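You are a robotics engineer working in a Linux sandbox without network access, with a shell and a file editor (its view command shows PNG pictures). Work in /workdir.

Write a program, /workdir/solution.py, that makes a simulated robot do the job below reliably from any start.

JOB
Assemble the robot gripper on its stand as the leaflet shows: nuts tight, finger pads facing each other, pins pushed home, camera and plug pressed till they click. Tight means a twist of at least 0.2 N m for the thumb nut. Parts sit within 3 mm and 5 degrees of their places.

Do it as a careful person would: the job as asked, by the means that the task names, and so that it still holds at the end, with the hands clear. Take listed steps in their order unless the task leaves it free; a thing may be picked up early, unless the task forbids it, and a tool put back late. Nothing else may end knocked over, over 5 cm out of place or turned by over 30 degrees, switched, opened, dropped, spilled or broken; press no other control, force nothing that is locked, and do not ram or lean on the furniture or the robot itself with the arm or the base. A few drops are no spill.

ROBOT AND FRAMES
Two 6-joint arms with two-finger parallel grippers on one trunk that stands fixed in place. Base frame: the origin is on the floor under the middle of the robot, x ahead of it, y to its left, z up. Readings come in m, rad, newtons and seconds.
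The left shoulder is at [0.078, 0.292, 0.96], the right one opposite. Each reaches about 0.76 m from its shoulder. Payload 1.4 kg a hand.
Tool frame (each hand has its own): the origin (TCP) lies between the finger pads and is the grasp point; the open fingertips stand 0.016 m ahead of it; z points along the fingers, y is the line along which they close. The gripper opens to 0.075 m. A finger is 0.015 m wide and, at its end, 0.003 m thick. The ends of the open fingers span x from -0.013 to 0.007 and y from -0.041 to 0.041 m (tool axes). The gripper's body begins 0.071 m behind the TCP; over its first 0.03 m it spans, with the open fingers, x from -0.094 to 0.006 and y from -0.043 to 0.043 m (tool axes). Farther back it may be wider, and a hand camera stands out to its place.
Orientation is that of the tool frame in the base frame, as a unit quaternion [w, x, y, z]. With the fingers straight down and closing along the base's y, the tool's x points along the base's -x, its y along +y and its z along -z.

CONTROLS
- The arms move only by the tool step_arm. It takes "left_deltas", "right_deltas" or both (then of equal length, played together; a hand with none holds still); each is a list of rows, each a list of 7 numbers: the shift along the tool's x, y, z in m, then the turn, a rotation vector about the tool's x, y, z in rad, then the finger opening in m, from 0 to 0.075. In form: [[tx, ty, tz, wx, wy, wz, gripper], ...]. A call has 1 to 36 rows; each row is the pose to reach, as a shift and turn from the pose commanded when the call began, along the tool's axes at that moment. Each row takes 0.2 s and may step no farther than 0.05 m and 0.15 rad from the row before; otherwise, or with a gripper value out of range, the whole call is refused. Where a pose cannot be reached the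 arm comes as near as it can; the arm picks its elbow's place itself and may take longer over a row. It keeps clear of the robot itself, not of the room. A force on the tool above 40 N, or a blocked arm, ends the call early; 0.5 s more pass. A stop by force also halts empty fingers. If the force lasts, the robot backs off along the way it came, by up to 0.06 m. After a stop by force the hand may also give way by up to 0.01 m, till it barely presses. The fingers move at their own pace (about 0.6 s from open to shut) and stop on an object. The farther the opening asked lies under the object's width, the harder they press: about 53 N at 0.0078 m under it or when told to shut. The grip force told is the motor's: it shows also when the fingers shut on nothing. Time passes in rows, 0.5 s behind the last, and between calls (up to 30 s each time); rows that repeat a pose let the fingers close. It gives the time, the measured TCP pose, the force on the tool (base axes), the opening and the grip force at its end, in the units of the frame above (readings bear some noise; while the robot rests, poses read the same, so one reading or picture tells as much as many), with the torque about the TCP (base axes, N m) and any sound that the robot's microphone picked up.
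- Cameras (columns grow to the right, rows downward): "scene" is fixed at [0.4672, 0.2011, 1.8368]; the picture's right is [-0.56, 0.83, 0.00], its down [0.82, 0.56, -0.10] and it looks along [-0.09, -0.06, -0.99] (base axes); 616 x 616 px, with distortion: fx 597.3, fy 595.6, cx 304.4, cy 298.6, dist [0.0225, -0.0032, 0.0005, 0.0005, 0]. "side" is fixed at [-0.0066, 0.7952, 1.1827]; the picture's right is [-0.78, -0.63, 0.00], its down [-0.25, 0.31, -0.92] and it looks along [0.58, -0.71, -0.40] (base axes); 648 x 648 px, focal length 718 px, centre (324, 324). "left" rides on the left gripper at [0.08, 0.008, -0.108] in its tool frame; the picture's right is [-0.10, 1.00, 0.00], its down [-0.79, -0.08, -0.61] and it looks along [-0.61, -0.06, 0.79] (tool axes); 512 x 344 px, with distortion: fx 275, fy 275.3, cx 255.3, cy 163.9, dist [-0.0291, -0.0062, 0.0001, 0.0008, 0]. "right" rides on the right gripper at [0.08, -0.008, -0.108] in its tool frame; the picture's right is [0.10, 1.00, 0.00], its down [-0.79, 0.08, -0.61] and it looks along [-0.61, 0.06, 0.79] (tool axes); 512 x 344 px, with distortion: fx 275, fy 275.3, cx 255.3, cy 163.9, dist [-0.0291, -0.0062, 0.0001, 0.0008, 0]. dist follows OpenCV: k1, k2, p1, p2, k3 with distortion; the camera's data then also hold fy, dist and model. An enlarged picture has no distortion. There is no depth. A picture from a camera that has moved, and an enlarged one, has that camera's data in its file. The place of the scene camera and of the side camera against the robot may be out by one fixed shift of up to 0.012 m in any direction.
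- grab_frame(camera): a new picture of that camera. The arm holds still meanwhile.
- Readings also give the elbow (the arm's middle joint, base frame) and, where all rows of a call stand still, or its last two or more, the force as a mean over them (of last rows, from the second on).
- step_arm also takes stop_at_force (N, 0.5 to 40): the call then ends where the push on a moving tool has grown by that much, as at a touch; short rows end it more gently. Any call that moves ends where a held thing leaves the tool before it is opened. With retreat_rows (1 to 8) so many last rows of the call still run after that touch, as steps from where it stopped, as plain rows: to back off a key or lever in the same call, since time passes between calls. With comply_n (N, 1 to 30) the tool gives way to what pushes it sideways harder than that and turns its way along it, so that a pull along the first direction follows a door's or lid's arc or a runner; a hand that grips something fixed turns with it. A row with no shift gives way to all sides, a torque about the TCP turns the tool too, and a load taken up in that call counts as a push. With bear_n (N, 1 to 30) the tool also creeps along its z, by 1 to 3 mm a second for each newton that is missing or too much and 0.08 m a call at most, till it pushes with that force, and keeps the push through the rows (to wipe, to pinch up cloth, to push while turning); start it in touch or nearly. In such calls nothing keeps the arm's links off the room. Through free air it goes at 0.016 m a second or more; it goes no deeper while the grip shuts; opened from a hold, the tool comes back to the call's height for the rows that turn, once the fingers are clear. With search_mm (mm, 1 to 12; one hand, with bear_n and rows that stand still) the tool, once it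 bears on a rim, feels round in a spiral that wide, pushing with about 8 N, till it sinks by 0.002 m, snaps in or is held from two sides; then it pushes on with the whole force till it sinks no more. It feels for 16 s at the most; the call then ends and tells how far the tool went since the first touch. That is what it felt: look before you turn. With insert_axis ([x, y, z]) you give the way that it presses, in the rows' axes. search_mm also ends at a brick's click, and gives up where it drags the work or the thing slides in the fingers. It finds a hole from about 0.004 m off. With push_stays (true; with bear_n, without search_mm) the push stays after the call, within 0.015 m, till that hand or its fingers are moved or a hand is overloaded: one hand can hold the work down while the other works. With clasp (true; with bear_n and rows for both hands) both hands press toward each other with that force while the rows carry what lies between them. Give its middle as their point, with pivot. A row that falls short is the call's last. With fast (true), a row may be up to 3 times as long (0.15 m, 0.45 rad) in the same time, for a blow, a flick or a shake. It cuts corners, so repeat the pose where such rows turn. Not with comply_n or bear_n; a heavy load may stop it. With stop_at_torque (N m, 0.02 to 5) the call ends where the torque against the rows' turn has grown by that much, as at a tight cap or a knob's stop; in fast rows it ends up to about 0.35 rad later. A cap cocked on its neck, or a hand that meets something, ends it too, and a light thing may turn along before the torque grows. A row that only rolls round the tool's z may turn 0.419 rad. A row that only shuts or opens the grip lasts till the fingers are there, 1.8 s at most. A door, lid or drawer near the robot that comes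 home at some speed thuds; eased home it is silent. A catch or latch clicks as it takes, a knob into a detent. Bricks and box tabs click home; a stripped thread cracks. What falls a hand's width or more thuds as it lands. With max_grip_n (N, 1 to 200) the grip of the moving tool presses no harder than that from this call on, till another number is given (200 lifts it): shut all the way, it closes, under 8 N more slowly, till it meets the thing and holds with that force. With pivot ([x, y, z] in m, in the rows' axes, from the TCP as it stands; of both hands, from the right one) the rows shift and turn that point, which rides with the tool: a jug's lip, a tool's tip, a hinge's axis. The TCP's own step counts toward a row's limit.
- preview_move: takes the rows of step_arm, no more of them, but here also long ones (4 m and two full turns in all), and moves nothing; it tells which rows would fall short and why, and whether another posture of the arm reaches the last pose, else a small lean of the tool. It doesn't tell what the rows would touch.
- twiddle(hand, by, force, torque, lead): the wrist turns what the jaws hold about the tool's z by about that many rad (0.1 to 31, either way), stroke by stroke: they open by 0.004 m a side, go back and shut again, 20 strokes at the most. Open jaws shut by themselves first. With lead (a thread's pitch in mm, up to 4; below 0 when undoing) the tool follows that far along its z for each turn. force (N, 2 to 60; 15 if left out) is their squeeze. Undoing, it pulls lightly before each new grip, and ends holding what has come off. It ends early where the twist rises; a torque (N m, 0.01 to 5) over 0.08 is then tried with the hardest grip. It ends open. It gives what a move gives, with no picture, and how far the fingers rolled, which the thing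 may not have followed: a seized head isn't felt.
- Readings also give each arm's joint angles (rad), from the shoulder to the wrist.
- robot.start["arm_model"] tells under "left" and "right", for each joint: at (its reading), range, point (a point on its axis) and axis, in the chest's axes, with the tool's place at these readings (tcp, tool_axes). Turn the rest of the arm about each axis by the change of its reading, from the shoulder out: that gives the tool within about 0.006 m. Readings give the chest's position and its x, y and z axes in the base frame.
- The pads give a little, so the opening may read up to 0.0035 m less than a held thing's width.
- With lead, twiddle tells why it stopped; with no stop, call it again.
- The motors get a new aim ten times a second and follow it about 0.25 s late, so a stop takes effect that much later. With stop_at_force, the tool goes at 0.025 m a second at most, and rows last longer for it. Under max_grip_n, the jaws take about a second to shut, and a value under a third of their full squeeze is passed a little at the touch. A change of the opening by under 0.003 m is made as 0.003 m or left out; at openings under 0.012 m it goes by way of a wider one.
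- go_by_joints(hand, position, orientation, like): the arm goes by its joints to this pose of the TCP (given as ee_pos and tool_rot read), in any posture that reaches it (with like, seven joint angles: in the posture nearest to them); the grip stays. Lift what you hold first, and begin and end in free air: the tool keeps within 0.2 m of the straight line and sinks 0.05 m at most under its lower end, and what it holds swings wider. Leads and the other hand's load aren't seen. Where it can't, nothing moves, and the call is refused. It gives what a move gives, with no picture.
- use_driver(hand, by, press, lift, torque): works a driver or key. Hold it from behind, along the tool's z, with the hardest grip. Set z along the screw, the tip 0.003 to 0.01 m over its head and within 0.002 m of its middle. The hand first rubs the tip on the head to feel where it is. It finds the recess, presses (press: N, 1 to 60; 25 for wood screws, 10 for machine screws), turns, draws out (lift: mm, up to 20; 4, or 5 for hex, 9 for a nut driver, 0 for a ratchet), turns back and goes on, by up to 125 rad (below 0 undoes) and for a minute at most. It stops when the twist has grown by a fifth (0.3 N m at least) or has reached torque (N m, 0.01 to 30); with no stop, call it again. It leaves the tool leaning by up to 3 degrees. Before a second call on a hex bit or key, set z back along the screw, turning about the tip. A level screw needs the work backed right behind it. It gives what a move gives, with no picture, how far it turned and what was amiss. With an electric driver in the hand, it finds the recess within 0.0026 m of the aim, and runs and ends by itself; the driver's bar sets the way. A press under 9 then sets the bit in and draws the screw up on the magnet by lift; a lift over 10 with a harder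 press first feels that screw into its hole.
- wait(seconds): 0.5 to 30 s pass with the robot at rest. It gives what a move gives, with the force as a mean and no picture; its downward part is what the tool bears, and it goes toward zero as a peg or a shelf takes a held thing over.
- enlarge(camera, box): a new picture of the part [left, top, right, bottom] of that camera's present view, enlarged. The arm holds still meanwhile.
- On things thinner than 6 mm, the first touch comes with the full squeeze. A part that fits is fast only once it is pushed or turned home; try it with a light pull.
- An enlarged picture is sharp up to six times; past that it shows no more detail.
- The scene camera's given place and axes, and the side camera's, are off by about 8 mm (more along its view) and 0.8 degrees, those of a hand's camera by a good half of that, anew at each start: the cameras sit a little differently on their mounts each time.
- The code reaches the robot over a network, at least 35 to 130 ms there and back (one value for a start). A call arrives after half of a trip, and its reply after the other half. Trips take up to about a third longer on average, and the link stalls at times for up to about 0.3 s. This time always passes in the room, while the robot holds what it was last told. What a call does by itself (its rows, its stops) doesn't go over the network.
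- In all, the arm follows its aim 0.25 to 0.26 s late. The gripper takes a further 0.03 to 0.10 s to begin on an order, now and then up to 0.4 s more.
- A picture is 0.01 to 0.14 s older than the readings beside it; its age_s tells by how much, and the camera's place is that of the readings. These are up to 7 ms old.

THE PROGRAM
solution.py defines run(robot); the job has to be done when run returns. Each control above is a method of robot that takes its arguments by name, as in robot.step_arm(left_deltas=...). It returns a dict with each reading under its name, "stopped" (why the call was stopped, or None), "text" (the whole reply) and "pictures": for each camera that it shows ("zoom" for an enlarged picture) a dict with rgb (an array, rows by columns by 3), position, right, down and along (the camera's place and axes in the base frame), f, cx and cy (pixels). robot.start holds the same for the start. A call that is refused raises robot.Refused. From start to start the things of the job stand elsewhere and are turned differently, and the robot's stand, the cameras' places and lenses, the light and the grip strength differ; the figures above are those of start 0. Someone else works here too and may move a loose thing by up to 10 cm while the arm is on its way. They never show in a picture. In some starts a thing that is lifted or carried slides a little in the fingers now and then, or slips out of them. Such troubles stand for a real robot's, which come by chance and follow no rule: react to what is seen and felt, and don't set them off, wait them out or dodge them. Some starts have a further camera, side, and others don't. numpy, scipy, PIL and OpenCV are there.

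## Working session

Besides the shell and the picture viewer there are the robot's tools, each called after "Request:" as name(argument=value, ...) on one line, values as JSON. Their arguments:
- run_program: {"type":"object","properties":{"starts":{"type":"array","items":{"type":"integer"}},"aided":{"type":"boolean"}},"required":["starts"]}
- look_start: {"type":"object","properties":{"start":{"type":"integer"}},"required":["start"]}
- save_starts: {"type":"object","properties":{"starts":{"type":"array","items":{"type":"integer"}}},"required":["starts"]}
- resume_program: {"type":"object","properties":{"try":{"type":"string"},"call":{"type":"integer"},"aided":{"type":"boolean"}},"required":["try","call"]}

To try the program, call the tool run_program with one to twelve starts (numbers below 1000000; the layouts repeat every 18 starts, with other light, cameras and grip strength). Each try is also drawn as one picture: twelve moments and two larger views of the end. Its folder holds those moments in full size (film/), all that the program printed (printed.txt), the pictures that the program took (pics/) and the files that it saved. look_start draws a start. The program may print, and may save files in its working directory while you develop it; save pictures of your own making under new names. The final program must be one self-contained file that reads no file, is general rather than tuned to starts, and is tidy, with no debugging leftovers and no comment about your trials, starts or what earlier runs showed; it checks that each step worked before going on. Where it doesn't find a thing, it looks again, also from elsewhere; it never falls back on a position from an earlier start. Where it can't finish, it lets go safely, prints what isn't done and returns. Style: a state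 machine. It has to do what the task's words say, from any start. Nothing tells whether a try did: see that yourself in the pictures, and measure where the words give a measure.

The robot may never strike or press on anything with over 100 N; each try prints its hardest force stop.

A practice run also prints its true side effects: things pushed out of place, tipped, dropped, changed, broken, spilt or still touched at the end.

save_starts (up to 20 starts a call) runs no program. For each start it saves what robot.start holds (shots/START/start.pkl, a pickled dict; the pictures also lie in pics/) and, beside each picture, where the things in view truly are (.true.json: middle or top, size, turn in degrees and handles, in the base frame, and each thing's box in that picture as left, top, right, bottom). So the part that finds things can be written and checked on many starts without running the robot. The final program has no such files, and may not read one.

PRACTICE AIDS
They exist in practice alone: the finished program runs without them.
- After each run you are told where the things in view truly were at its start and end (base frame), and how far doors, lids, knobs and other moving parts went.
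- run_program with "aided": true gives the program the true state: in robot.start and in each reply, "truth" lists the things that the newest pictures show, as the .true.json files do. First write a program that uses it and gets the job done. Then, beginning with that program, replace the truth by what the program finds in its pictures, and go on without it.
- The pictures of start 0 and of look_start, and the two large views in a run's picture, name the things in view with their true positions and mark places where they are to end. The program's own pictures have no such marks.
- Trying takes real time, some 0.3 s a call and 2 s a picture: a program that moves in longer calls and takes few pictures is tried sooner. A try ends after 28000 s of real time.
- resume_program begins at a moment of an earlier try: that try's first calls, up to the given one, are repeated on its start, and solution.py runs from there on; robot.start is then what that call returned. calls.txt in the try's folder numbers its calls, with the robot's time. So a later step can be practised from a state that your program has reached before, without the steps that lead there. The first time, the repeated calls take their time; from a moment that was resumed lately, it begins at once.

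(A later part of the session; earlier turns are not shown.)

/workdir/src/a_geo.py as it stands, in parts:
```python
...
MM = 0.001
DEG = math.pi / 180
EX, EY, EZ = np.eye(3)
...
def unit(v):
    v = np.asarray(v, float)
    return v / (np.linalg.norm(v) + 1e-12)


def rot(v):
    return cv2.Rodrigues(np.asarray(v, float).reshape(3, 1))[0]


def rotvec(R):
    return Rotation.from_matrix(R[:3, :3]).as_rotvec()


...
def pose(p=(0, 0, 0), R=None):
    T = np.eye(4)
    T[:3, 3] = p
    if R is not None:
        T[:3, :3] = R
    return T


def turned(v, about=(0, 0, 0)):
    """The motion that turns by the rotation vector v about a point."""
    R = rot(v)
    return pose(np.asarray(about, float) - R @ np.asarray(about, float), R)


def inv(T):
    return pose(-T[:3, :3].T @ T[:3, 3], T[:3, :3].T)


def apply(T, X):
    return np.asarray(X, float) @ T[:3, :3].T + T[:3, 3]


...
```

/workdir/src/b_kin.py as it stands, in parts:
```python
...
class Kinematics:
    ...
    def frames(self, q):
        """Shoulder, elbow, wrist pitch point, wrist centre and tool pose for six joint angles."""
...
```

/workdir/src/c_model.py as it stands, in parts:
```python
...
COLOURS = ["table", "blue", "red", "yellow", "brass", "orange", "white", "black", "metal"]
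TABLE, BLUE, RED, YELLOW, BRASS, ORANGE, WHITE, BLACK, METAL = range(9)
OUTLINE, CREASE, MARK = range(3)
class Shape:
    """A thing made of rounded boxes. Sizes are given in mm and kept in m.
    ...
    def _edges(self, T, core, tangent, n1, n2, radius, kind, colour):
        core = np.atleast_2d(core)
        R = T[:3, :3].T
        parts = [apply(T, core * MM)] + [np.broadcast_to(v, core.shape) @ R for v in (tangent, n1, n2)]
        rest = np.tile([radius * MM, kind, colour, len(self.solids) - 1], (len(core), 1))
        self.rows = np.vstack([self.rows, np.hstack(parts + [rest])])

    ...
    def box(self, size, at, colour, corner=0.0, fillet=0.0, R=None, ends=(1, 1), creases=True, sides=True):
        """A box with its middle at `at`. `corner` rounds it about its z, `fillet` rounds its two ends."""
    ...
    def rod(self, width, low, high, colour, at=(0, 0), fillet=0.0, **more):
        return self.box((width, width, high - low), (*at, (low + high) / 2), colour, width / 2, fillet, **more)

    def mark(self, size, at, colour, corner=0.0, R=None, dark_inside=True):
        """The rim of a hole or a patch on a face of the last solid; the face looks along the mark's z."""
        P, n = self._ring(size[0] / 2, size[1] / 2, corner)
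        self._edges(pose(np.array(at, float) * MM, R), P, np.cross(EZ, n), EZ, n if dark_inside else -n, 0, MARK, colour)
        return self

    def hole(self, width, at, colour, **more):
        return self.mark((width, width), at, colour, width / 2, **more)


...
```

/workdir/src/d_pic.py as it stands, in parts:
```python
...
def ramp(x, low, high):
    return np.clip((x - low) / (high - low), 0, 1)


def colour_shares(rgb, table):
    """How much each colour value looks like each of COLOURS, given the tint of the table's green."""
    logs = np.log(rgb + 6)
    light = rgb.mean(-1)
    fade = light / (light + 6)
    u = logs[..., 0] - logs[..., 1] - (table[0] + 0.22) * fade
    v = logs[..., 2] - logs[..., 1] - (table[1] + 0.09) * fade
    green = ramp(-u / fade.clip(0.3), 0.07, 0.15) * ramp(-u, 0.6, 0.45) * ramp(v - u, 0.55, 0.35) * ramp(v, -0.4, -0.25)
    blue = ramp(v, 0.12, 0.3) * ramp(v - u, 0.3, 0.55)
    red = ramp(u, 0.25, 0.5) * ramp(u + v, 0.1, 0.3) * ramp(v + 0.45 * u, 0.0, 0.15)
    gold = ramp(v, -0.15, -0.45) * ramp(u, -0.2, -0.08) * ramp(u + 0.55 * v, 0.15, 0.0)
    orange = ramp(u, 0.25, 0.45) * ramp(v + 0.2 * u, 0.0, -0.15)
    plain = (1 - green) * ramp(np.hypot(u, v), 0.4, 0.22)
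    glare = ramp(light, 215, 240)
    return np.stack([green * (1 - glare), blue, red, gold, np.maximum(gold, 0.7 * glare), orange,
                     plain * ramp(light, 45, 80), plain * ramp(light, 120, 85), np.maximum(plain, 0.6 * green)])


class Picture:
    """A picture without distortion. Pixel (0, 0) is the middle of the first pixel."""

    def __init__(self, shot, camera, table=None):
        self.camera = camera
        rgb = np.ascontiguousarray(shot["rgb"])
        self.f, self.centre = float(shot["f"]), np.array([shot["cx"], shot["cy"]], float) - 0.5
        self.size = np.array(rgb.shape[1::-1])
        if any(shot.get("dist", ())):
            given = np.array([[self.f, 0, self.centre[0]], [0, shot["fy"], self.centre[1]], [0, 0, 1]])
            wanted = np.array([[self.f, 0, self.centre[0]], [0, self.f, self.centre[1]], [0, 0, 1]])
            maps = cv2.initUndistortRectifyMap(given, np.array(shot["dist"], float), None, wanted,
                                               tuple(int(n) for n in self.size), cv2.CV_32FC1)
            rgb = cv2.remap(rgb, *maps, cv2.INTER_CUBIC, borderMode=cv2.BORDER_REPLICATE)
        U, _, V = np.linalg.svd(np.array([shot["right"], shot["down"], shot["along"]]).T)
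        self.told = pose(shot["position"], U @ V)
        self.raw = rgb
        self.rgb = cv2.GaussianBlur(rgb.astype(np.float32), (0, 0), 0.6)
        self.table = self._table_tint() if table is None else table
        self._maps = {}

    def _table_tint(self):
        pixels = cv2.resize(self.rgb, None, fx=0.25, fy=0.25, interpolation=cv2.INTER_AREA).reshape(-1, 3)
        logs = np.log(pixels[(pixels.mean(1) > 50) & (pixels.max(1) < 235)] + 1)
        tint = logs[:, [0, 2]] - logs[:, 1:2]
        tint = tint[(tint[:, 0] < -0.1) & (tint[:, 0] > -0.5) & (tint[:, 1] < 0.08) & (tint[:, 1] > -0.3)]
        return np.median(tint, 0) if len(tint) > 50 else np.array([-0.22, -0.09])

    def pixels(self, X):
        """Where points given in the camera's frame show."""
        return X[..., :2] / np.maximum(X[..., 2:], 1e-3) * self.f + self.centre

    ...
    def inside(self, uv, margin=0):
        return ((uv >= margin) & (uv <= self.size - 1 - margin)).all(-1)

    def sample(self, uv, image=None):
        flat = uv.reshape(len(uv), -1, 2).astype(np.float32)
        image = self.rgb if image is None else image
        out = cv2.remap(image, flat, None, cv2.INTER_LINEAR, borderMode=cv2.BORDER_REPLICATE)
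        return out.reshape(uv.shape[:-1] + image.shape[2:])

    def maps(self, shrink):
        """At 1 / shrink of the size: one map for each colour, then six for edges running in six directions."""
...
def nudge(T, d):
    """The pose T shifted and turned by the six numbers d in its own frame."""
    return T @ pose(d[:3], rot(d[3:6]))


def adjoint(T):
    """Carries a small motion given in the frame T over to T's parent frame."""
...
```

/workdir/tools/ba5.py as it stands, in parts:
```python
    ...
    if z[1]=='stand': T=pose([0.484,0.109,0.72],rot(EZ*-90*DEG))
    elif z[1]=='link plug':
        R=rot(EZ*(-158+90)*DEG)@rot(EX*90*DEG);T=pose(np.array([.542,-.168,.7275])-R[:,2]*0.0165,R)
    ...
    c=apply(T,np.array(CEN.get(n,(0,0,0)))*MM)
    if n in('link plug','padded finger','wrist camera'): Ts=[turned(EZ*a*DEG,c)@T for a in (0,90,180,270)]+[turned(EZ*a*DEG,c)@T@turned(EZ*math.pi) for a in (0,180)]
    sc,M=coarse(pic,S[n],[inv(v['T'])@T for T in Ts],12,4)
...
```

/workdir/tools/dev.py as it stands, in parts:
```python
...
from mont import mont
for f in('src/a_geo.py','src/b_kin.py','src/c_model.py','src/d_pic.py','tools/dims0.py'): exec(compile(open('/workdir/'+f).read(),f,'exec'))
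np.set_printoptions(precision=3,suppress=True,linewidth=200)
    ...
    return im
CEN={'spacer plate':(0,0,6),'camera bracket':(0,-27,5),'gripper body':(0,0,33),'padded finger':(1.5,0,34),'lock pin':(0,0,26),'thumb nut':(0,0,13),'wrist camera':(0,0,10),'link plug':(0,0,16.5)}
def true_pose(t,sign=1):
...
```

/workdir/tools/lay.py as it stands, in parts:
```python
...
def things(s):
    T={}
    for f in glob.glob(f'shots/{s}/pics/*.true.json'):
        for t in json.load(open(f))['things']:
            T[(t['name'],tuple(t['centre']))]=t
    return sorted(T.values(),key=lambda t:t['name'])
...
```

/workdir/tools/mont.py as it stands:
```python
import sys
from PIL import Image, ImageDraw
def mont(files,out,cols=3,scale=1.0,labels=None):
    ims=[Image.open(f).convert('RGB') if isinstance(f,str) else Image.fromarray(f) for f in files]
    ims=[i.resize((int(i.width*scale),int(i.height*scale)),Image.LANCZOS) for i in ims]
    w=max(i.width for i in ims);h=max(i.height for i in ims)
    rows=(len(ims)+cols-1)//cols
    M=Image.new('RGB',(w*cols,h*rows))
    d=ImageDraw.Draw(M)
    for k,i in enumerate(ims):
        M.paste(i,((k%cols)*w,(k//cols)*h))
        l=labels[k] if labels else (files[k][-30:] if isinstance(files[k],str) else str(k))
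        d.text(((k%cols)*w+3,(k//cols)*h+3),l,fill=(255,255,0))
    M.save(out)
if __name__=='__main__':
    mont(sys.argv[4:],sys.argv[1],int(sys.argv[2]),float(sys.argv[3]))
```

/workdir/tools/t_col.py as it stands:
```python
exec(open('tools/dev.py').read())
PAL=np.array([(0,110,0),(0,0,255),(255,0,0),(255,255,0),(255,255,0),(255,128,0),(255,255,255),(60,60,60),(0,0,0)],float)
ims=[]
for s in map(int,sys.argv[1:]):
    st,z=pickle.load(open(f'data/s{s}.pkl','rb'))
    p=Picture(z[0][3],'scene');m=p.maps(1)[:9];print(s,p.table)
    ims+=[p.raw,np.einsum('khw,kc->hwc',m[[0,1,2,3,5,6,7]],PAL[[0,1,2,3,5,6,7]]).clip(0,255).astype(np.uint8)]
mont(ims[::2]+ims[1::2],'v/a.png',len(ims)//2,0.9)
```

View /workdir/v/a.png

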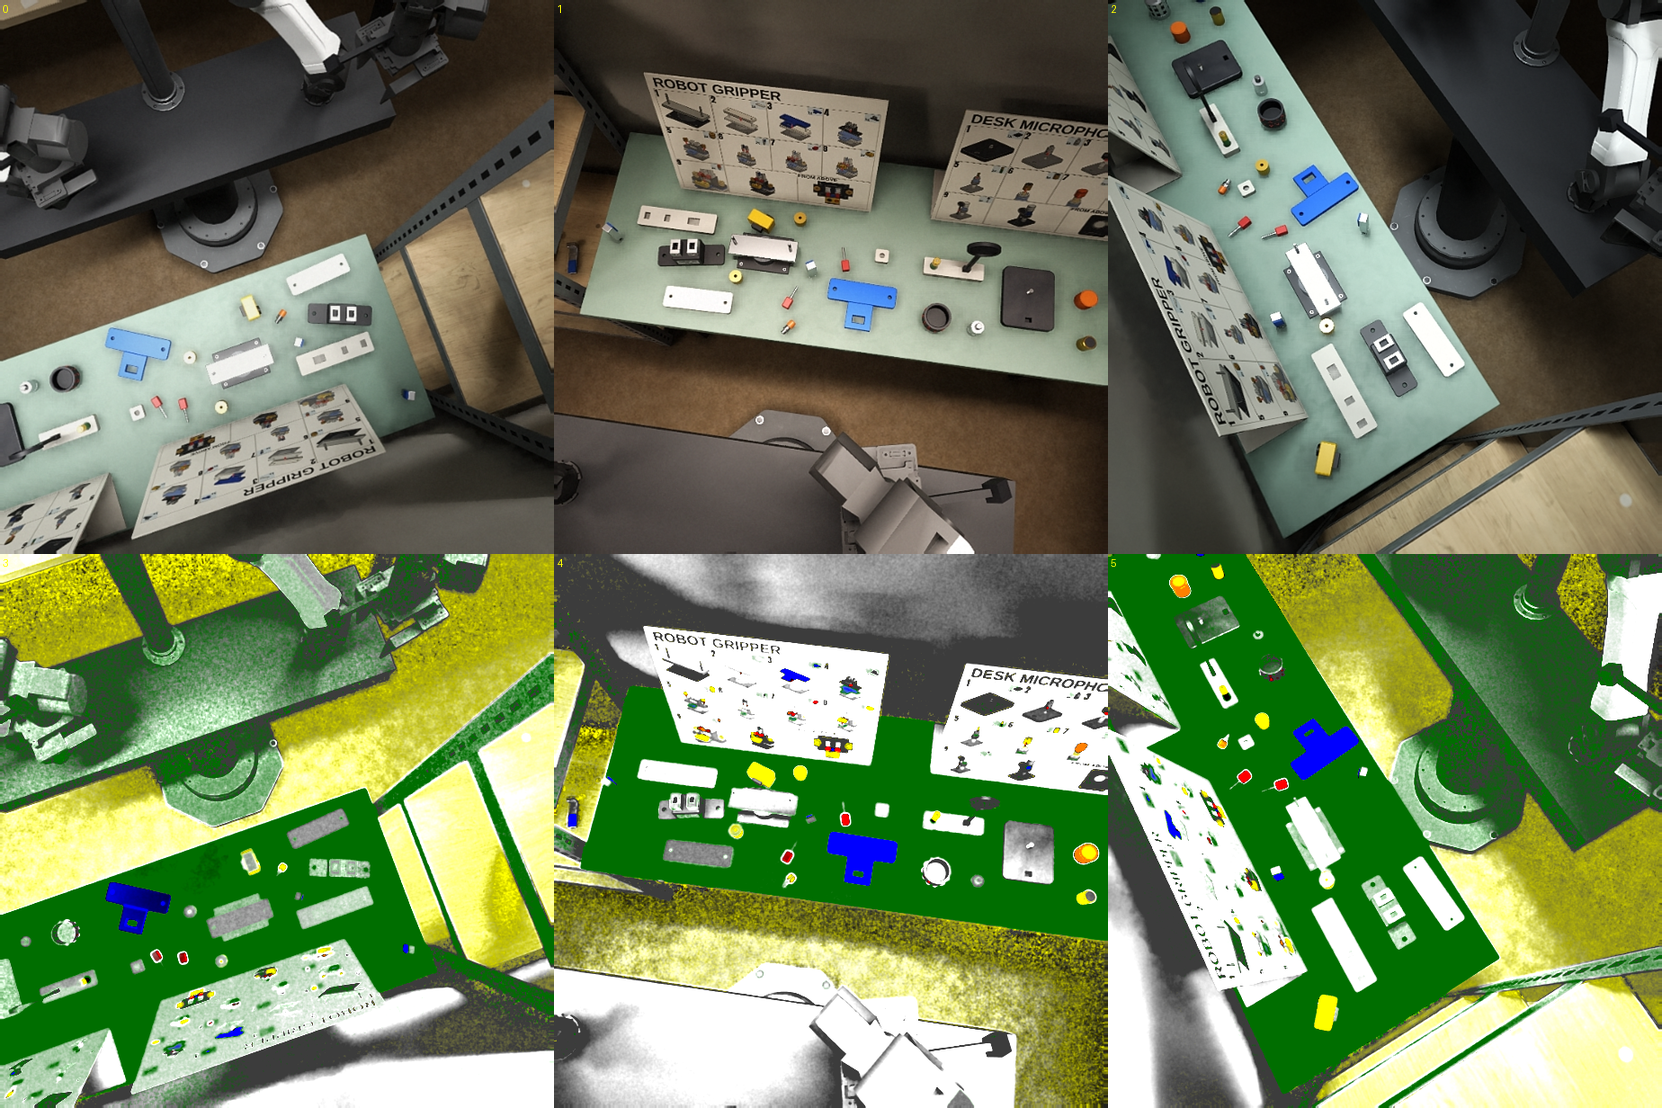

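```bash
cd /workdir; export OMP_NUM_THREADS=1 OPENBLAS_NUM_THREADS=1; python3 - <<'E'
s=open('src/d_pic.py').read()
i=s.index('def colour_shares');j=s.index('class Picture')
s=s[:i]+'''def tints(rgb):
    """How green, how warm and how light each colour value is."""
    logs = np.log(rgb + 6)
    return logs[..., 1] - (logs[..., 0] + logs[..., 2]) / 2, logs[..., 0] - logs[..., 2], rgb.mean(-1)


def table_tint(rgb):
    """The tints of the bench's green top in a picture, or None where too little of it shows."""
    green, warm, light = tints(cv2.resize(rgb, None, fx=0.125, fy=0.125, interpolation=cv2.INTER_AREA).astype(float))
    likely = (green > 0.06) & (green < 0.4) & (np.abs(warm + 0.05) < 0.32) & (light > 60)
    if likely.mean() < 0.04:
        return None
    likely &= green > 0.6 * np.percentile(green[likely], 80)
    return [float(np.median(tint[likely])) for tint in (green, warm, light)]


def colour_shares(rgb, table):
    """How much each colour value looks like each of COLOURS, given the tints of the bench top."""
    green, warm, light = tints(rgb)
    fade = light / (light + 6)
    warm = warm - (table[1] + 0.6 * table[0]) * fade
    hue = green / warm.clip(0.1)
    top = ramp(green / table[0], 0.35, 0.6) * ramp(green - table[0], 0.35, 0.2) * ramp(np.abs(warm + 0.1), 0.4, 0.25)
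    top = top * ramp(light, 12, 25)
    gold = ramp(warm, 0.12, 0.35) * ramp(hue, 0.12, 0.22)
    red = ramp(warm, 0.25, 0.5) * ramp(hue, -0.12, -0.28)
    orange = ramp(warm, 0.45, 0.75) * ramp(hue, 0.24, 0.14) * ramp(hue, -0.26, -0.14)
    plain = (1 - top) * ramp(np.abs(warm), 0.5, 0.3)
    return np.stack([top, ramp(-warm, 0.35, 0.6), red, gold, np.maximum(gold, 0.6 * ramp(light, 215, 240)), orange,
                     plain * ramp(light / table[2], 0.4, 0.8), plain * ramp(light / table[2], 1.05, 0.7),
                     np.maximum(plain, 0.5 * top)])


'''+s[j:]
i=s.index('    def _table_tint');j=s.index('    def pixels')
s=s[:i]+s[j:]
s=s.replace("self.table = self._table_tint() if table is None else table","self.table = table or table_tint(rgb) or [0.14, -0.08, 160.0]")
open('src/d_pic.py','w').write(s)
E
python3 tools/t_col.py 3 1 11; python3 - <<'E'
exec(open('tools/dev.py').read())
for s in range(18):
    d=pickle.load(open(f'shots/{s}/start.pkl','rb'))
    print(s,[np.round(table_tint(d['pictures'][c]['rgb']) or 0,2).tolist() for c in('scene','left','right','side')])
E
```

```text
3 [0.08969358195840149, -0.03333642026759254, 175.33333333333334]
1 [0.08171021088283226, -0.12808178785695823, 169.66666666666666]
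11 [0.12520750102708345, -0.1034355872482422, 152.66666666666666]
0 [[0.09, 0.04, 162.33], [0.11, 0.03, 168.33], [0.1, 0.01, 148.67], [0.11, 0.0, 167.67]]
1 [[0.08, -0.13, 170.0], [0.11, -0.09, 140.83], [0.08, -0.14, 150.67], [0.11, -0.2, 145.67]]
2 [[0.11, -0.08, 146.17], [0.13, -0.04, 145.33], [0.14, -0.04, 118.67], [0.13, -0.06, 133.0]]
3 [[0.09, -0.03, 172.0], [0.08, 0.23, 175.0], [0.07, 0.21, 118.0], [0.1, -0.07, 158.0]]
4 [[0.11, -0.01, 149.33], [0.1, 0.01, 173.67], [0.14, -0.04, 142.17], [0.13, -0.09, 153.0]]
5 [[0.1, -0.09, 139.0], [0.12, -0.13, 136.67], [0.12, -0.15, 112.0], [0.1, -0.08, 146.33]]
6 [[0.1, 0.08, 175.0], [0.1, 0.1, 187.67], [0.11, 0.08, 176.33], [0.09, 0.08, 172.17]]
7 [[0.11, 0.08, 133.0], [0.1, 0.04, 181.33], [0.11, 0.04, 143.33], [0.09, 0.08, 176.0]]
8 [[0.09, -0.06, 141.5], [0.09, -0.05, 146.67], [0.11, -0.06, 136.83], [0.1, -0.04, 141.67]]
9 [[0.13, -0.01, 168.0], 0, [0.11, 0.06, 193.67], [0.09, 0.02, 145.67]]
10 [[0.14, 0.02, 129.33], [0.12, -0.05, 133.33], [0.13, 0.02, 144.0], [0.14, 0.1, 133.0]]
11 [[0.13, -0.11, 147.33], [0.14, -0.21, 183.0], [0.11, -0.13, 137.67], [0.13, -0.13, 158.33]]
12 [[0.09, 0.0, 161.0], [0.08, -0.02, 193.33], [0.09, 0.05, 183.33], [0.1, -0.05, 161.0]]
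13 [[0.12, 0.04, 146.0], [0.09, 0.06, 199.5], [0.12, 0.03, 180.17], [0.12, 0.0, 197.33]]
14 [[0.12, -0.04, 145.67], [0.13, -0.03, 161.0], [0.13, -0.02, 137.0], [0.14, -0.03, 123.33]]
15 [[0.13, -0.06, 128.33], [0.1, -0.01, 163.67], [0.12, -0.05, 148.67], [0.12, 0.01, 150.83]]
16 [[0.09, -0.05, 162.33], [0.09, -0.02, 177.0], [0.09, -0.03, 163.17], [0.1, -0.06, 173.67]]
17 [[0.12, -0.07, 148.67], 0, [0.1, 0.04, 168.0], [0.1, 0.01, 175.67]]
```

View /workdir/v/a.png

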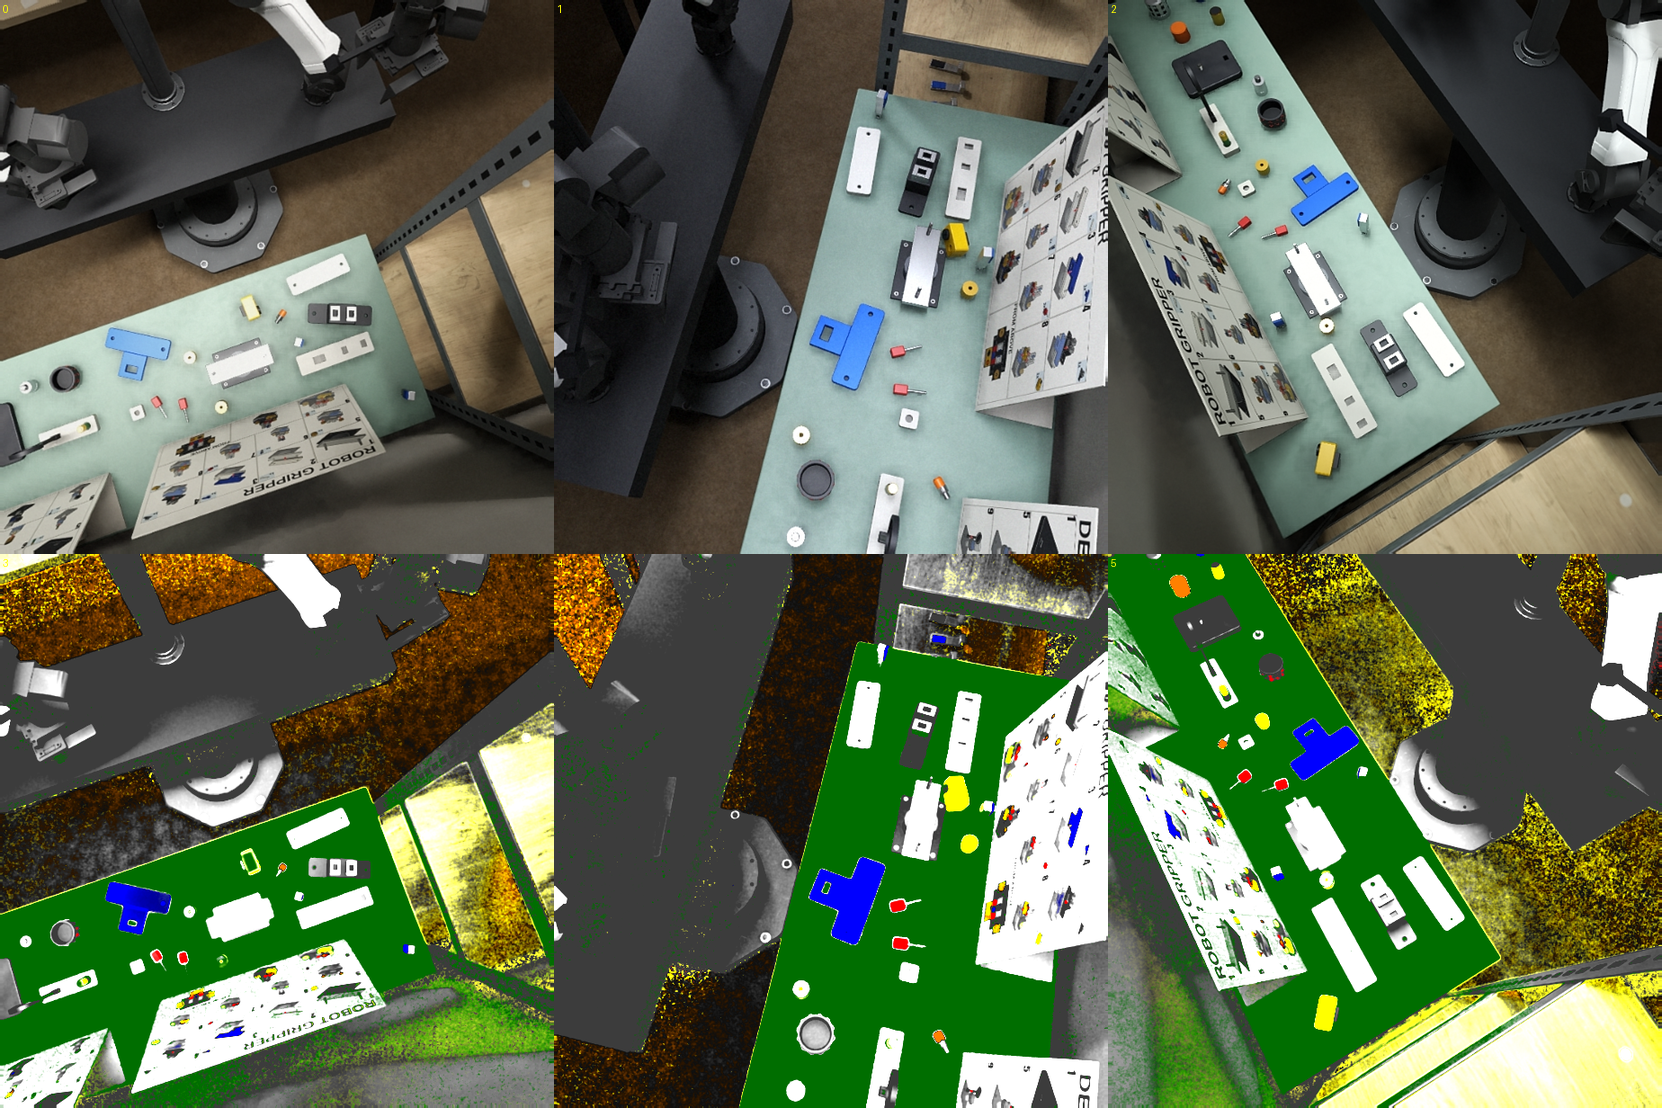

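```bash
cd /workdir; export OMP_NUM_THREADS=1 OPENBLAS_NUM_THREADS=1; python3 - <<'E'
s=open('src/d_pic.py').read()
s=s.replace('''    likely = (green > 0.06) & (green < 0.4) & (np.abs(warm + 0.05) < 0.32) & (light > 60)
    if likely.mean() < 0.04:
        return None
    likely &= green > 0.6 * np.percentile(green[likely], 80)
''','''    likely = (green > 0.05) & (green < 0.3) & (np.abs(warm + 0.07) < 0.25) & (light > 60)
    if likely.mean() < 0.04:
        return None
    cool = green - 0.5 * warm
    likely &= cool > np.percentile(cool[likely], 75) - 0.06
''')
s=s.replace('''    top = ramp(green / table[0], 0.35, 0.6) * ramp(green - table[0], 0.35, 0.2) * ramp(np.abs(warm + 0.1), 0.4, 0.25)
    top = top * ramp(light, 12, 25)
''','''    top = ramp(green / table[0], 0.35, 0.6) * ramp(green - table[0], 0.3, 0.15) * ramp(light, 12, 25)
    top = top * ramp(warm - green, 0.04, -0.04) * ramp(warm, -0.45, -0.3)
''')
s=s.replace("[0.14, -0.08, 160.0]","[0.11, -0.03, 155.0]")
open('src/d_pic.py','w').write(s)
E
cat > tools/t_col2.py <<'E'
exec(open('tools/dev.py').read())
PAL=np.array([(0,110,0),(0,0,255),(255,0,0),(255,255,0),(255,255,0),(255,128,0),(255,255,255),(60,60,60),(0,0,0)],float)
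ims=[]
for s,k in((3,-1),(11,-5),(6,-4),(7,-2)):
    st,z=pickle.load(open(f'data/s{s}.pkl','rb'))
    p=Picture(z[k][3],'scene');m=p.maps(1)[:9];print(s,p.table)
    ims+=[p.raw,np.einsum('khw,kc->hwc',m[[0,1,2,3,5,6,7]],PAL[[0,1,2,3,5,6,7]]).clip(0,255).astype(np.uint8)]
mont(ims[::2]+ims[1::2],'v/a.png',len(ims)//2,0.8)
E
python3 tools/t_col2.py
```

```text
3 [0.11, -0.03, 155.0]
11 [0.13718521820677898, -0.21029540883636066, 176.66666666666666]
6 [0.09070452367573356, 0.09827022143280129, 183.66666666666666]
7 [0.10924662850208833, 0.05064373281875412, 162.66666666666666]
```

View /workdir/v/a.png

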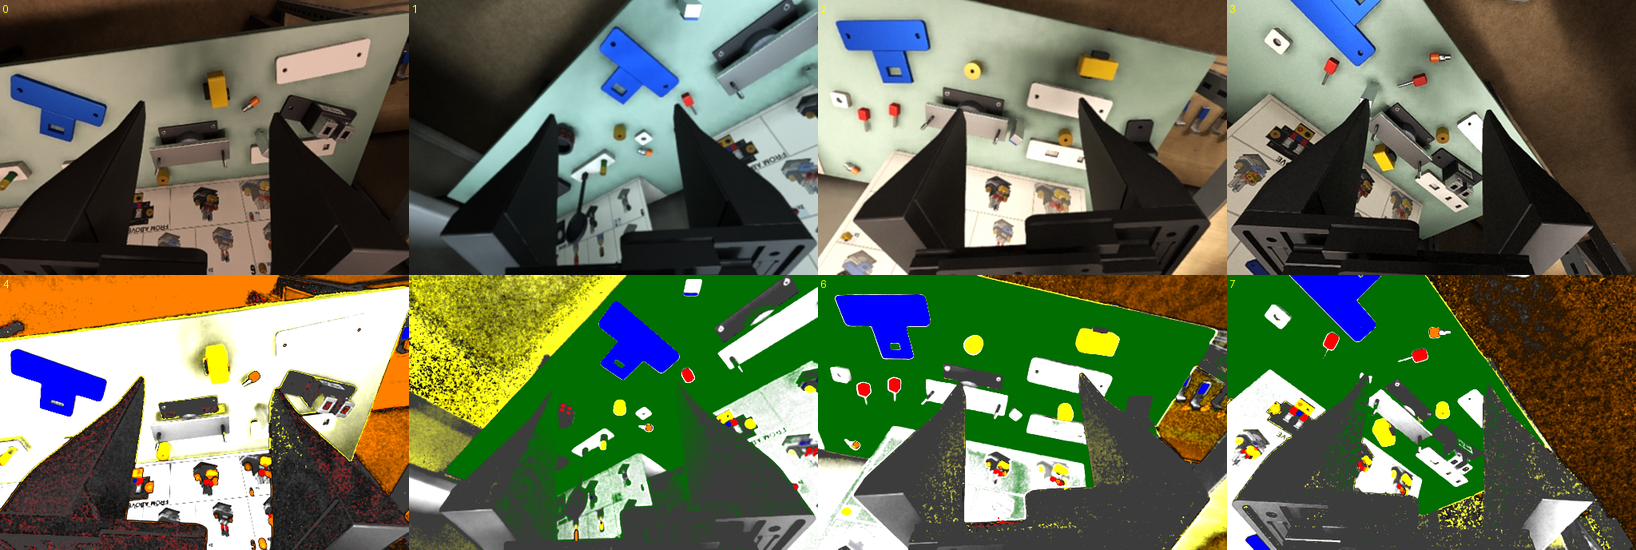

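```bash
cd /workdir; python3 - <<'E'
s=open('src/d_pic.py').read()
i=s.index('def table_tint');j=s.index('def colour_shares')
s=s[:i]+s[j:]
s=s.replace('''    warm = warm - (table[1] + 0.6 * table[0]) * fade
''','''    green, warm = green - (table[0] - 0.1) * fade, warm - (table[1] + 0.06) * fade
''')
s=s.replace("top = ramp(green / table[0], 0.35, 0.6) * ramp(green - table[0], 0.3, 0.15) * ramp(light, 12, 25)","top = ramp(green, 0.035, 0.06) * ramp(green, 0.4, 0.25) * ramp(light, 12, 25)")
s=s.replace("def __init__(self, shot, camera, table=None):\n        self.camera = camera\n","def __init__(self, shot):\n")
s=s.replace("self.table = table or table_tint(rgb) or [0.11, -0.03, 155.0]","self.table = [0.11, -0.03, 155.0]")
s=s.replace('''    def pixels(self, X):''','''    def read_table(self, spots):
        """Take the bench top's tints from pixels of which most show it; tells whether there were enough."""
        spots = spots[self.inside(spots, 2)]
        if len(spots) < 60:
            return False
        green, warm, light = tints(self.sample(spots[:, None], cv2.blur(self.rgb, (5, 5)))[:, 0])
        likely = (light > 50) & (green > 0.02) & (green < 0.3) & (np.abs(warm) < 0.45)
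        if likely.sum() < max(50, 0.3 * len(spots)):
            return False
        likely &= green > np.percentile(green[likely], 70) - 0.04
        self.table = [float(np.median(tint[likely])) for tint in (green, warm, light)]
        return True

    def pixels(self, X):''')
open('src/d_pic.py','w').write(s)

s=open('src/c_model.py').read()
s=s.replace('''    def hole(self, width''','''    def line(self, a, b, facing, outward):
        """A straight dark outline from a to b that shows from the side `facing`."""
        a, b = np.array(a, float), np.array(b, float)
        count = max(int(np.linalg.norm(b - a) / self.step), 2)
        core = a + (b - a) * np.linspace(0.12, 0.88, count)[:, None]
        self._edges(pose(), core, unit(b - a), unit(facing), unit(outward), 0, MARK, BLACK)
        return self

    def hole(self, width''')
open('src/c_model.py','w').write(s)
E
cat > src/e_parts.py <<'E'


# ---------------------------------------------------------------- the parts

BENCH = 0.72
FRONT = rot(EX * math.pi / 2)


class Kind:
    """One kind of part: its shape, the axes that can point up at rest, and where it can be gripped.

    `spin` tells how many turns about its z leave it looking the same (0: it is round). A grip is the closing
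    axis, the width there (mm), the middle of the grip (mm) and how much less it is liked.
    """

    def __init__(self, name, shape, colour, count, spin, rests, rare_rests=(), grips=()):
        self.name, self.shape, self.colour, self.count, self.spin = name, shape, colour, count, spin
        self.rests, self.rare_rests, self.grips = list(rests), list(rare_rests), list(grips)
        low, high = shape.cloud.min(0), shape.cloud.max(0)
        self.middle, self.size = (low + high) / 2, high - low
        self.radius = np.linalg.norm(self.size) / 2

    def resting(self, up, yaw, spot):
        """The pose on the bench with the axis `up` upward and the middle over `spot`."""
        tip = np.cross(up, EZ)
        R = rot(EZ * yaw) @ rot(unit(tip) * math.acos(up[2]) if tip.any() else EX * math.acos(up[2]))
        middle = R @ self.middle
        return pose([spot[0] - middle[0], spot[1] - middle[1], BENCH - (self.shape.cloud @ R[2]).min()], R)

    def twins(self):
        """The turns about its z that change nothing."""
        count = self.spin or 24
        return [turned(EZ * 2 * math.pi * k / count) for k in range(count)]


def stand_shape():
    shape = Shape(1.5).box((110, 80, 6), (0, 0, 3), BLACK, fillet=0.8, creases=False)
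    for x, y in ((1, 1), (1, -1), (-1, 1), (-1, -1)):
        shape.hole(7.5, (46.2 * x, 31 * y, 6.2), METAL, dark_inside=False)
    shape.rod(57.5, 6, 25, BLACK, ends=(0, 1))
    shape.box((140, 43.8, 9.8), (0, 0, 36.9), METAL, fillet=0.6)
    for x in (-57, 57):
        shape.rod(5.8, 41.8, 83.7, METAL, at=(x, 0), fillet=1.2, ends=(0, 1), creases=False)
    return shape


def spacer_shape():
    shape = Shape(1.5).box((140, 44, 12), (0, 0, 6), WHITE, 6.4, 0.4)
    return shape.hole(6, (-57, 0, 11.2), WHITE).hole(6, (57, 0, 11.2), WHITE)


def bracket_shape():
    shape = Shape(1.5).box((140, 44, 10), (0, 0, 5), BLUE, 6.4, 0.6)
    shape.hole(7.6, (-57, 0, 10), BLUE).hole(7.6, (57, 0, 10), BLUE)
    return shape.box((51.4, 54.7, 10), (0, -48.35, 5), BLUE).mark((26, 16), (0, -56, 10), BLUE)


def body_shape():
    shape = Shape(1.5).box((140, 44, 7.7), (0, 0, 3.85), BLACK, 6.2, 0.6, creases=False)
    shape.hole(7.4, (-57, 0, 7.7), BLACK).hole(7.4, (57, 0, 7.7), BLACK)
    shape.box((57.6, 44, 42), (0, 0, 25), BLACK, fillet=3.8, ends=(0, 1), creases=False)
    shape.patch((44.6, 20.7), (0, -22.1, 26.6), WHITE, FRONT)
    for x in (-17, 17):
        shape.box((20.1, 29.9, 20), (x, 0, 56), METAL, fillet=0.3).mark((10.4, 14.6), (x, 0, 66), METAL)
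        shape.hole(4.8, (x, -15, 57.1), METAL, R=FRONT)
    return shape


def nut_shape():
    return Shape().rod(19.6, 0, 5, BRASS, ends=(1, 0), creases=False).rod(25.5, 5, 26, BRASS).hole(6, (0, 0, 26), BRASS)


def finger_shape():
    shape = Shape().box((10.1, 13.9, 19.8), (0, 0, 9.9), METAL, fillet=0.6, ends=(1, 0))
    shape.hole(5.8, (0, -7, 10), METAL, R=FRONT).hole(5.8, (0, 7, 10), METAL, R=FRONT.T)
    shape.box((13.8, 18.1, 48.2), (0, 0, 43.9), METAL, fillet=1.2)
    return shape.box((4, 16.7, 27), (7.9, 0, 53.5), BLUE, fillet=0.8, creases=False)


def pin_shape():
    shape = Shape().box((15, 15, 22), (0, 0, 41), RED, fillet=2.5, creases=False)
    return shape.rod(4.9, 0, 30, METAL, fillet=0.8, ends=(1, 0), creases=False)


def camera_shape():
    shape = Shape().box((24.2, 14.6, 8), (0, 0, -4), BLACK, fillet=1.0, ends=(1, 0), creases=False)
    shape.box((52, 32, 28), (0, 0, 14), YELLOW, fillet=3.3, creases=False).hole(11, (14, 0, 28), YELLOW)
    return shape.rod(19.6, 28, 31.7, BLACK, at=(-11, 0), fillet=0.6, creases=False)


def plug_shape():
    shape = Shape().rod(9.9, 0, 9, METAL, fillet=0.8, ends=(1, 0), creases=False)
    shape.rod(15, 9, 19, METAL, fillet=0.3, creases=False)
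    return shape.rod(13.8, 19, 33, ORANGE, fillet=3.4, ends=(0, 1), creases=False)


def leaflet_shape():
    slope = rot(EX * -LEAFLET_LEAN)
    return Shape(6.0).box((420, 2, 300), slope @ [0, 1, 150], WHITE, R=slope, creases=False)


LEAFLET_LEAN = 15 * DEG
STAND = Kind("stand", stand_shape(), METAL, 1, 2, [EZ])
LEAFLET = Kind("leaflet", leaflet_shape(), WHITE, 1, 1, [EZ])
SPACER = Kind("spacer plate", spacer_shape(), WHITE, 1, 2, [EZ], [EY], [(EY, 44, (0, 0, 6), 0), (EY, 44, (25, 0, 6), 0.5)])
BRACKET = Kind("camera bracket", bracket_shape(), BLUE, 1, 1, [EZ], [],
               [(EY, 44, (40, 0, 5), 0), (EY, 44, (-40, 0, 5), 0), (EX, 52, (0, -38, 5), 0.5)])
BODY = Kind("gripper body", body_shape(), BLACK, 1, 1, [EZ], [EY, -EY],
            [(EY, 44, (0, 0, 34), 0), (EX, 58, (0, 0, 34), 0.2)])
NUT = Kind("thumb nut", nut_shape(), BRASS, 2, 0, [EZ], [-EZ, EY], [(EX, 26, (0, 0, 16), 0)])
FINGER = Kind("padded finger", finger_shape(), BLUE, 2, 1, [EZ, EY, -EY, EX], [-EZ, -EX],
              [(EY, 18, (0, 0, 56), 0), (EX, 17, (1.5, 0, 57), 0.2)])
PIN = Kind("lock pin", pin_shape(), RED, 2, 4, [EY], [-EZ], [(EX, 15, (0, 0, 43), 0)])
CAMERA = Kind("wrist camera", camera_shape(), YELLOW, 1, 1, [EY, -EY], [EZ, EX, -EX],
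              [(EX, 52, (0, 0, 14), 0), (EY, 32, (0, 0, 15), 0)])
PLUG = Kind("link plug", plug_shape(), ORANGE, 1, 0, [EY], [EZ, -EZ], [(EX, 14.5, (0, 0, 22), 0)])
PARTS = [BRACKET, BODY, SPACER, CAMERA, PIN, NUT, PLUG, FINGER]
E
python3 - <<'E'
s=open('/workdir/src/c_model.py').read()
s=s.replace('''    def line(self, a''','''    def patch(self, size, at, colour, R):
        """A light patch on a face of the last solid."""
        T = pose(np.array(at, float) * MM, R)
        spots = np.stack(np.meshgrid(np.linspace(-0.45, 0.45, 12), np.linspace(-0.4, 0.4, 6), [0]), -1).reshape(-1, 3)
        under = (np.abs(apply(inv(T), self.faces[:, :3])) < np.array([*size, 2]) * MM / 2).all(1)
        faces = np.hstack([apply(T, spots * [*size, 0] * MM), 0 * spots + R[:, 2], 0 * spots[:, :1] + colour])
        self.faces = np.vstack([self.faces[~under], faces])
        return self.mark(size, at, colour, R=R, dark_inside=False)

    def line(self, a''')
open('/workdir/src/c_model.py','w').write(s)
E
cat > src/f_belief.py <<'E'


# ---------------------------------------------------------------- what is believed to be where

def spread(shift, turn):
    """A covariance from deviations in mm and degrees, one number or three each."""
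    return np.diag(np.concatenate([np.ones(3) * shift * MM, np.ones(3) * turn * DEG]) ** 2)


def difference(A, B):
    """The six numbers that nudge the pose A to B."""
    D = inv(A) @ B
    return np.concatenate([D[:3, 3], rotvec(D)])


class Frame:
    """A pose in a parent frame whose error is a part of the belief."""

    def __init__(self, belief, parent, local, covariance):
        self.belief, self.parent, self.local = belief, parent, local
        self.at = belief.add(self, covariance)

    def correct(self, d):
        self.local = nudge(self.local, d)

    def slope(self):
        return np.eye(6)

    @property
    def T(self):
        return self.parent.T @ self.local if self.parent else self.local

    def jacobian(self):
        """How this frame moves in itself with each error of the belief."""
        J = adjoint(inv(self.local)) @ self.parent.jacobian() if self.parent else np.zeros((6, len(self.belief.P)))
        J[:, self.at] += self.slope()
        return J

    def seen_from(self, other):
        """The pose in another frame (None: the room), and its Jacobian."""
        if other is None:
            return self.T, self.jacobian()
        M = inv(other.T) @ self.T
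        return M, self.jacobian() - adjoint(inv(M)) @ other.jacobian()

    def doubt(self, other=None):
        J = self.seen_from(other)[1]
        return J @ self.belief.P @ J.T

    def attach(self, parent):
        """Ride with another parent from now on."""
        self.local, J = self.seen_from(parent)
        self.parent = parent
        P = self.belief.P
        P[self.at] = J @ P
        P[:, self.at] = P @ J.T

    def reset(self, parent, local, covariance):
        self.parent, self.local = parent, local
        self.belief.P[self.at] = self.belief.P[:, self.at] = 0
        self.loosen(covariance)

    def loosen(self, covariance):
        self.belief.P[self.at, self.at] += covariance


class Joints(Frame):
    """The tool as the joints really put it: their readings err by offsets, scales, sag and backlash."""

    DEVIATION = np.concatenate([np.array([0.5, 1.8, 1.8, 3, 3, 3]) * DEG, [0.015] * 6, [0.05, 0.05, 0.05, 0.15, 0.001]])
    USUAL = np.array([0, 0.8, 1.2, 1.0, math.pi / 2, 0])

    def __init__(self, belief, parent, kinematics):
        super().__init__(belief, parent, pose(), np.diag(self.DEVIATION ** 2))
        self.kinematics = kinematics
        self.errors = np.zeros(len(self.DEVIATION))
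        self.errors[-1] = 0.002
        self.q, self.lag, self._slope = None, 0.0, None

    def terms(self, q, lag):
        _, elbow, pitch, wrist, T = self.kinematics.frames(q)
        out = unit((pitch - self.kinematics.foot) * [1, 1, 0])
        elbow, pitch, hand = (np.array([elbow, pitch, (wrist + T[:3, 3]) / 2]) - self.kinematics.foot) @ out
        A = np.zeros((6, len(self.errors)))
        A[:, :6], A[:, 6:12] = np.eye(6), np.diag(q - self.USUAL)
        A[1, 12], A[1, 13], A[2, 14], A[3, 15] = pitch - 0.4, elbow - 0.15, pitch - elbow - 0.22, hand - pitch
        A[0, 16] = -lag
        return A

    def lag_at(self, q):
        """Which side of its backlash the first joint is on after going straight to q."""
        return float(np.clip(self.lag + (q[0] - self.q[0]) / 0.003, -1, 1)) if self.q is not None else 0.0

    def read(self, q):
        self.lag, self.q = self.lag_at(q), q
        self.correct(0)

    def correct(self, d):
        self.errors = self.errors + d
        self.local = self.kinematics.frames(self.q + self.terms(self.q, self.lag) @ self.errors)[-1]
        self._slope = None

    def slope(self):
        if self._slope is None:
            A = self.terms(self.q, self.lag)
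            q = self.q + A @ self.errors
            turns = [difference(self.local, self.kinematics.frames(q + step)[-1]) for step in 1e-5 * np.eye(6)]
            self._slope = np.array(turns).T * 1e5 @ A
        return self._slope


class Belief:
    """One Kalman filter over the errors of the cameras, the arms and the things."""

    def __init__(self):
        self.P = np.zeros((0, 0))
        self.frames = []

    def add(self, frame, covariance):
        at = slice(len(self.P), len(self.P) + len(covariance))
        self.P = np.pad(self.P, (0, len(covariance)))
        self.P[at, at] = covariance
        self.frames.append(frame)
        return at

    def learn(self, frame, viewer, M, H, g):
        """Take in a fit of `frame` as seen from `viewer`: the normal equations H, g at the pose M."""
        total = np.zeros(len(self.P))
        for _ in range(3):
            now, J = frame.seen_from(viewer)
            gain = self.P @ J.T @ np.linalg.inv(np.eye(6) + H @ J @ self.P @ J.T)
            step = gain @ (g - H @ (difference(M, now) - J @ total)) - total
            total += step
            for other in self.frames:
                other.correct(step[other.at])
            if np.abs(step).max() < 0.002:
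                break
        self.P -= gain @ H @ J @ self.P
        self.P = (self.P + self.P.T) / 2
E
```

```text
(no output)
```

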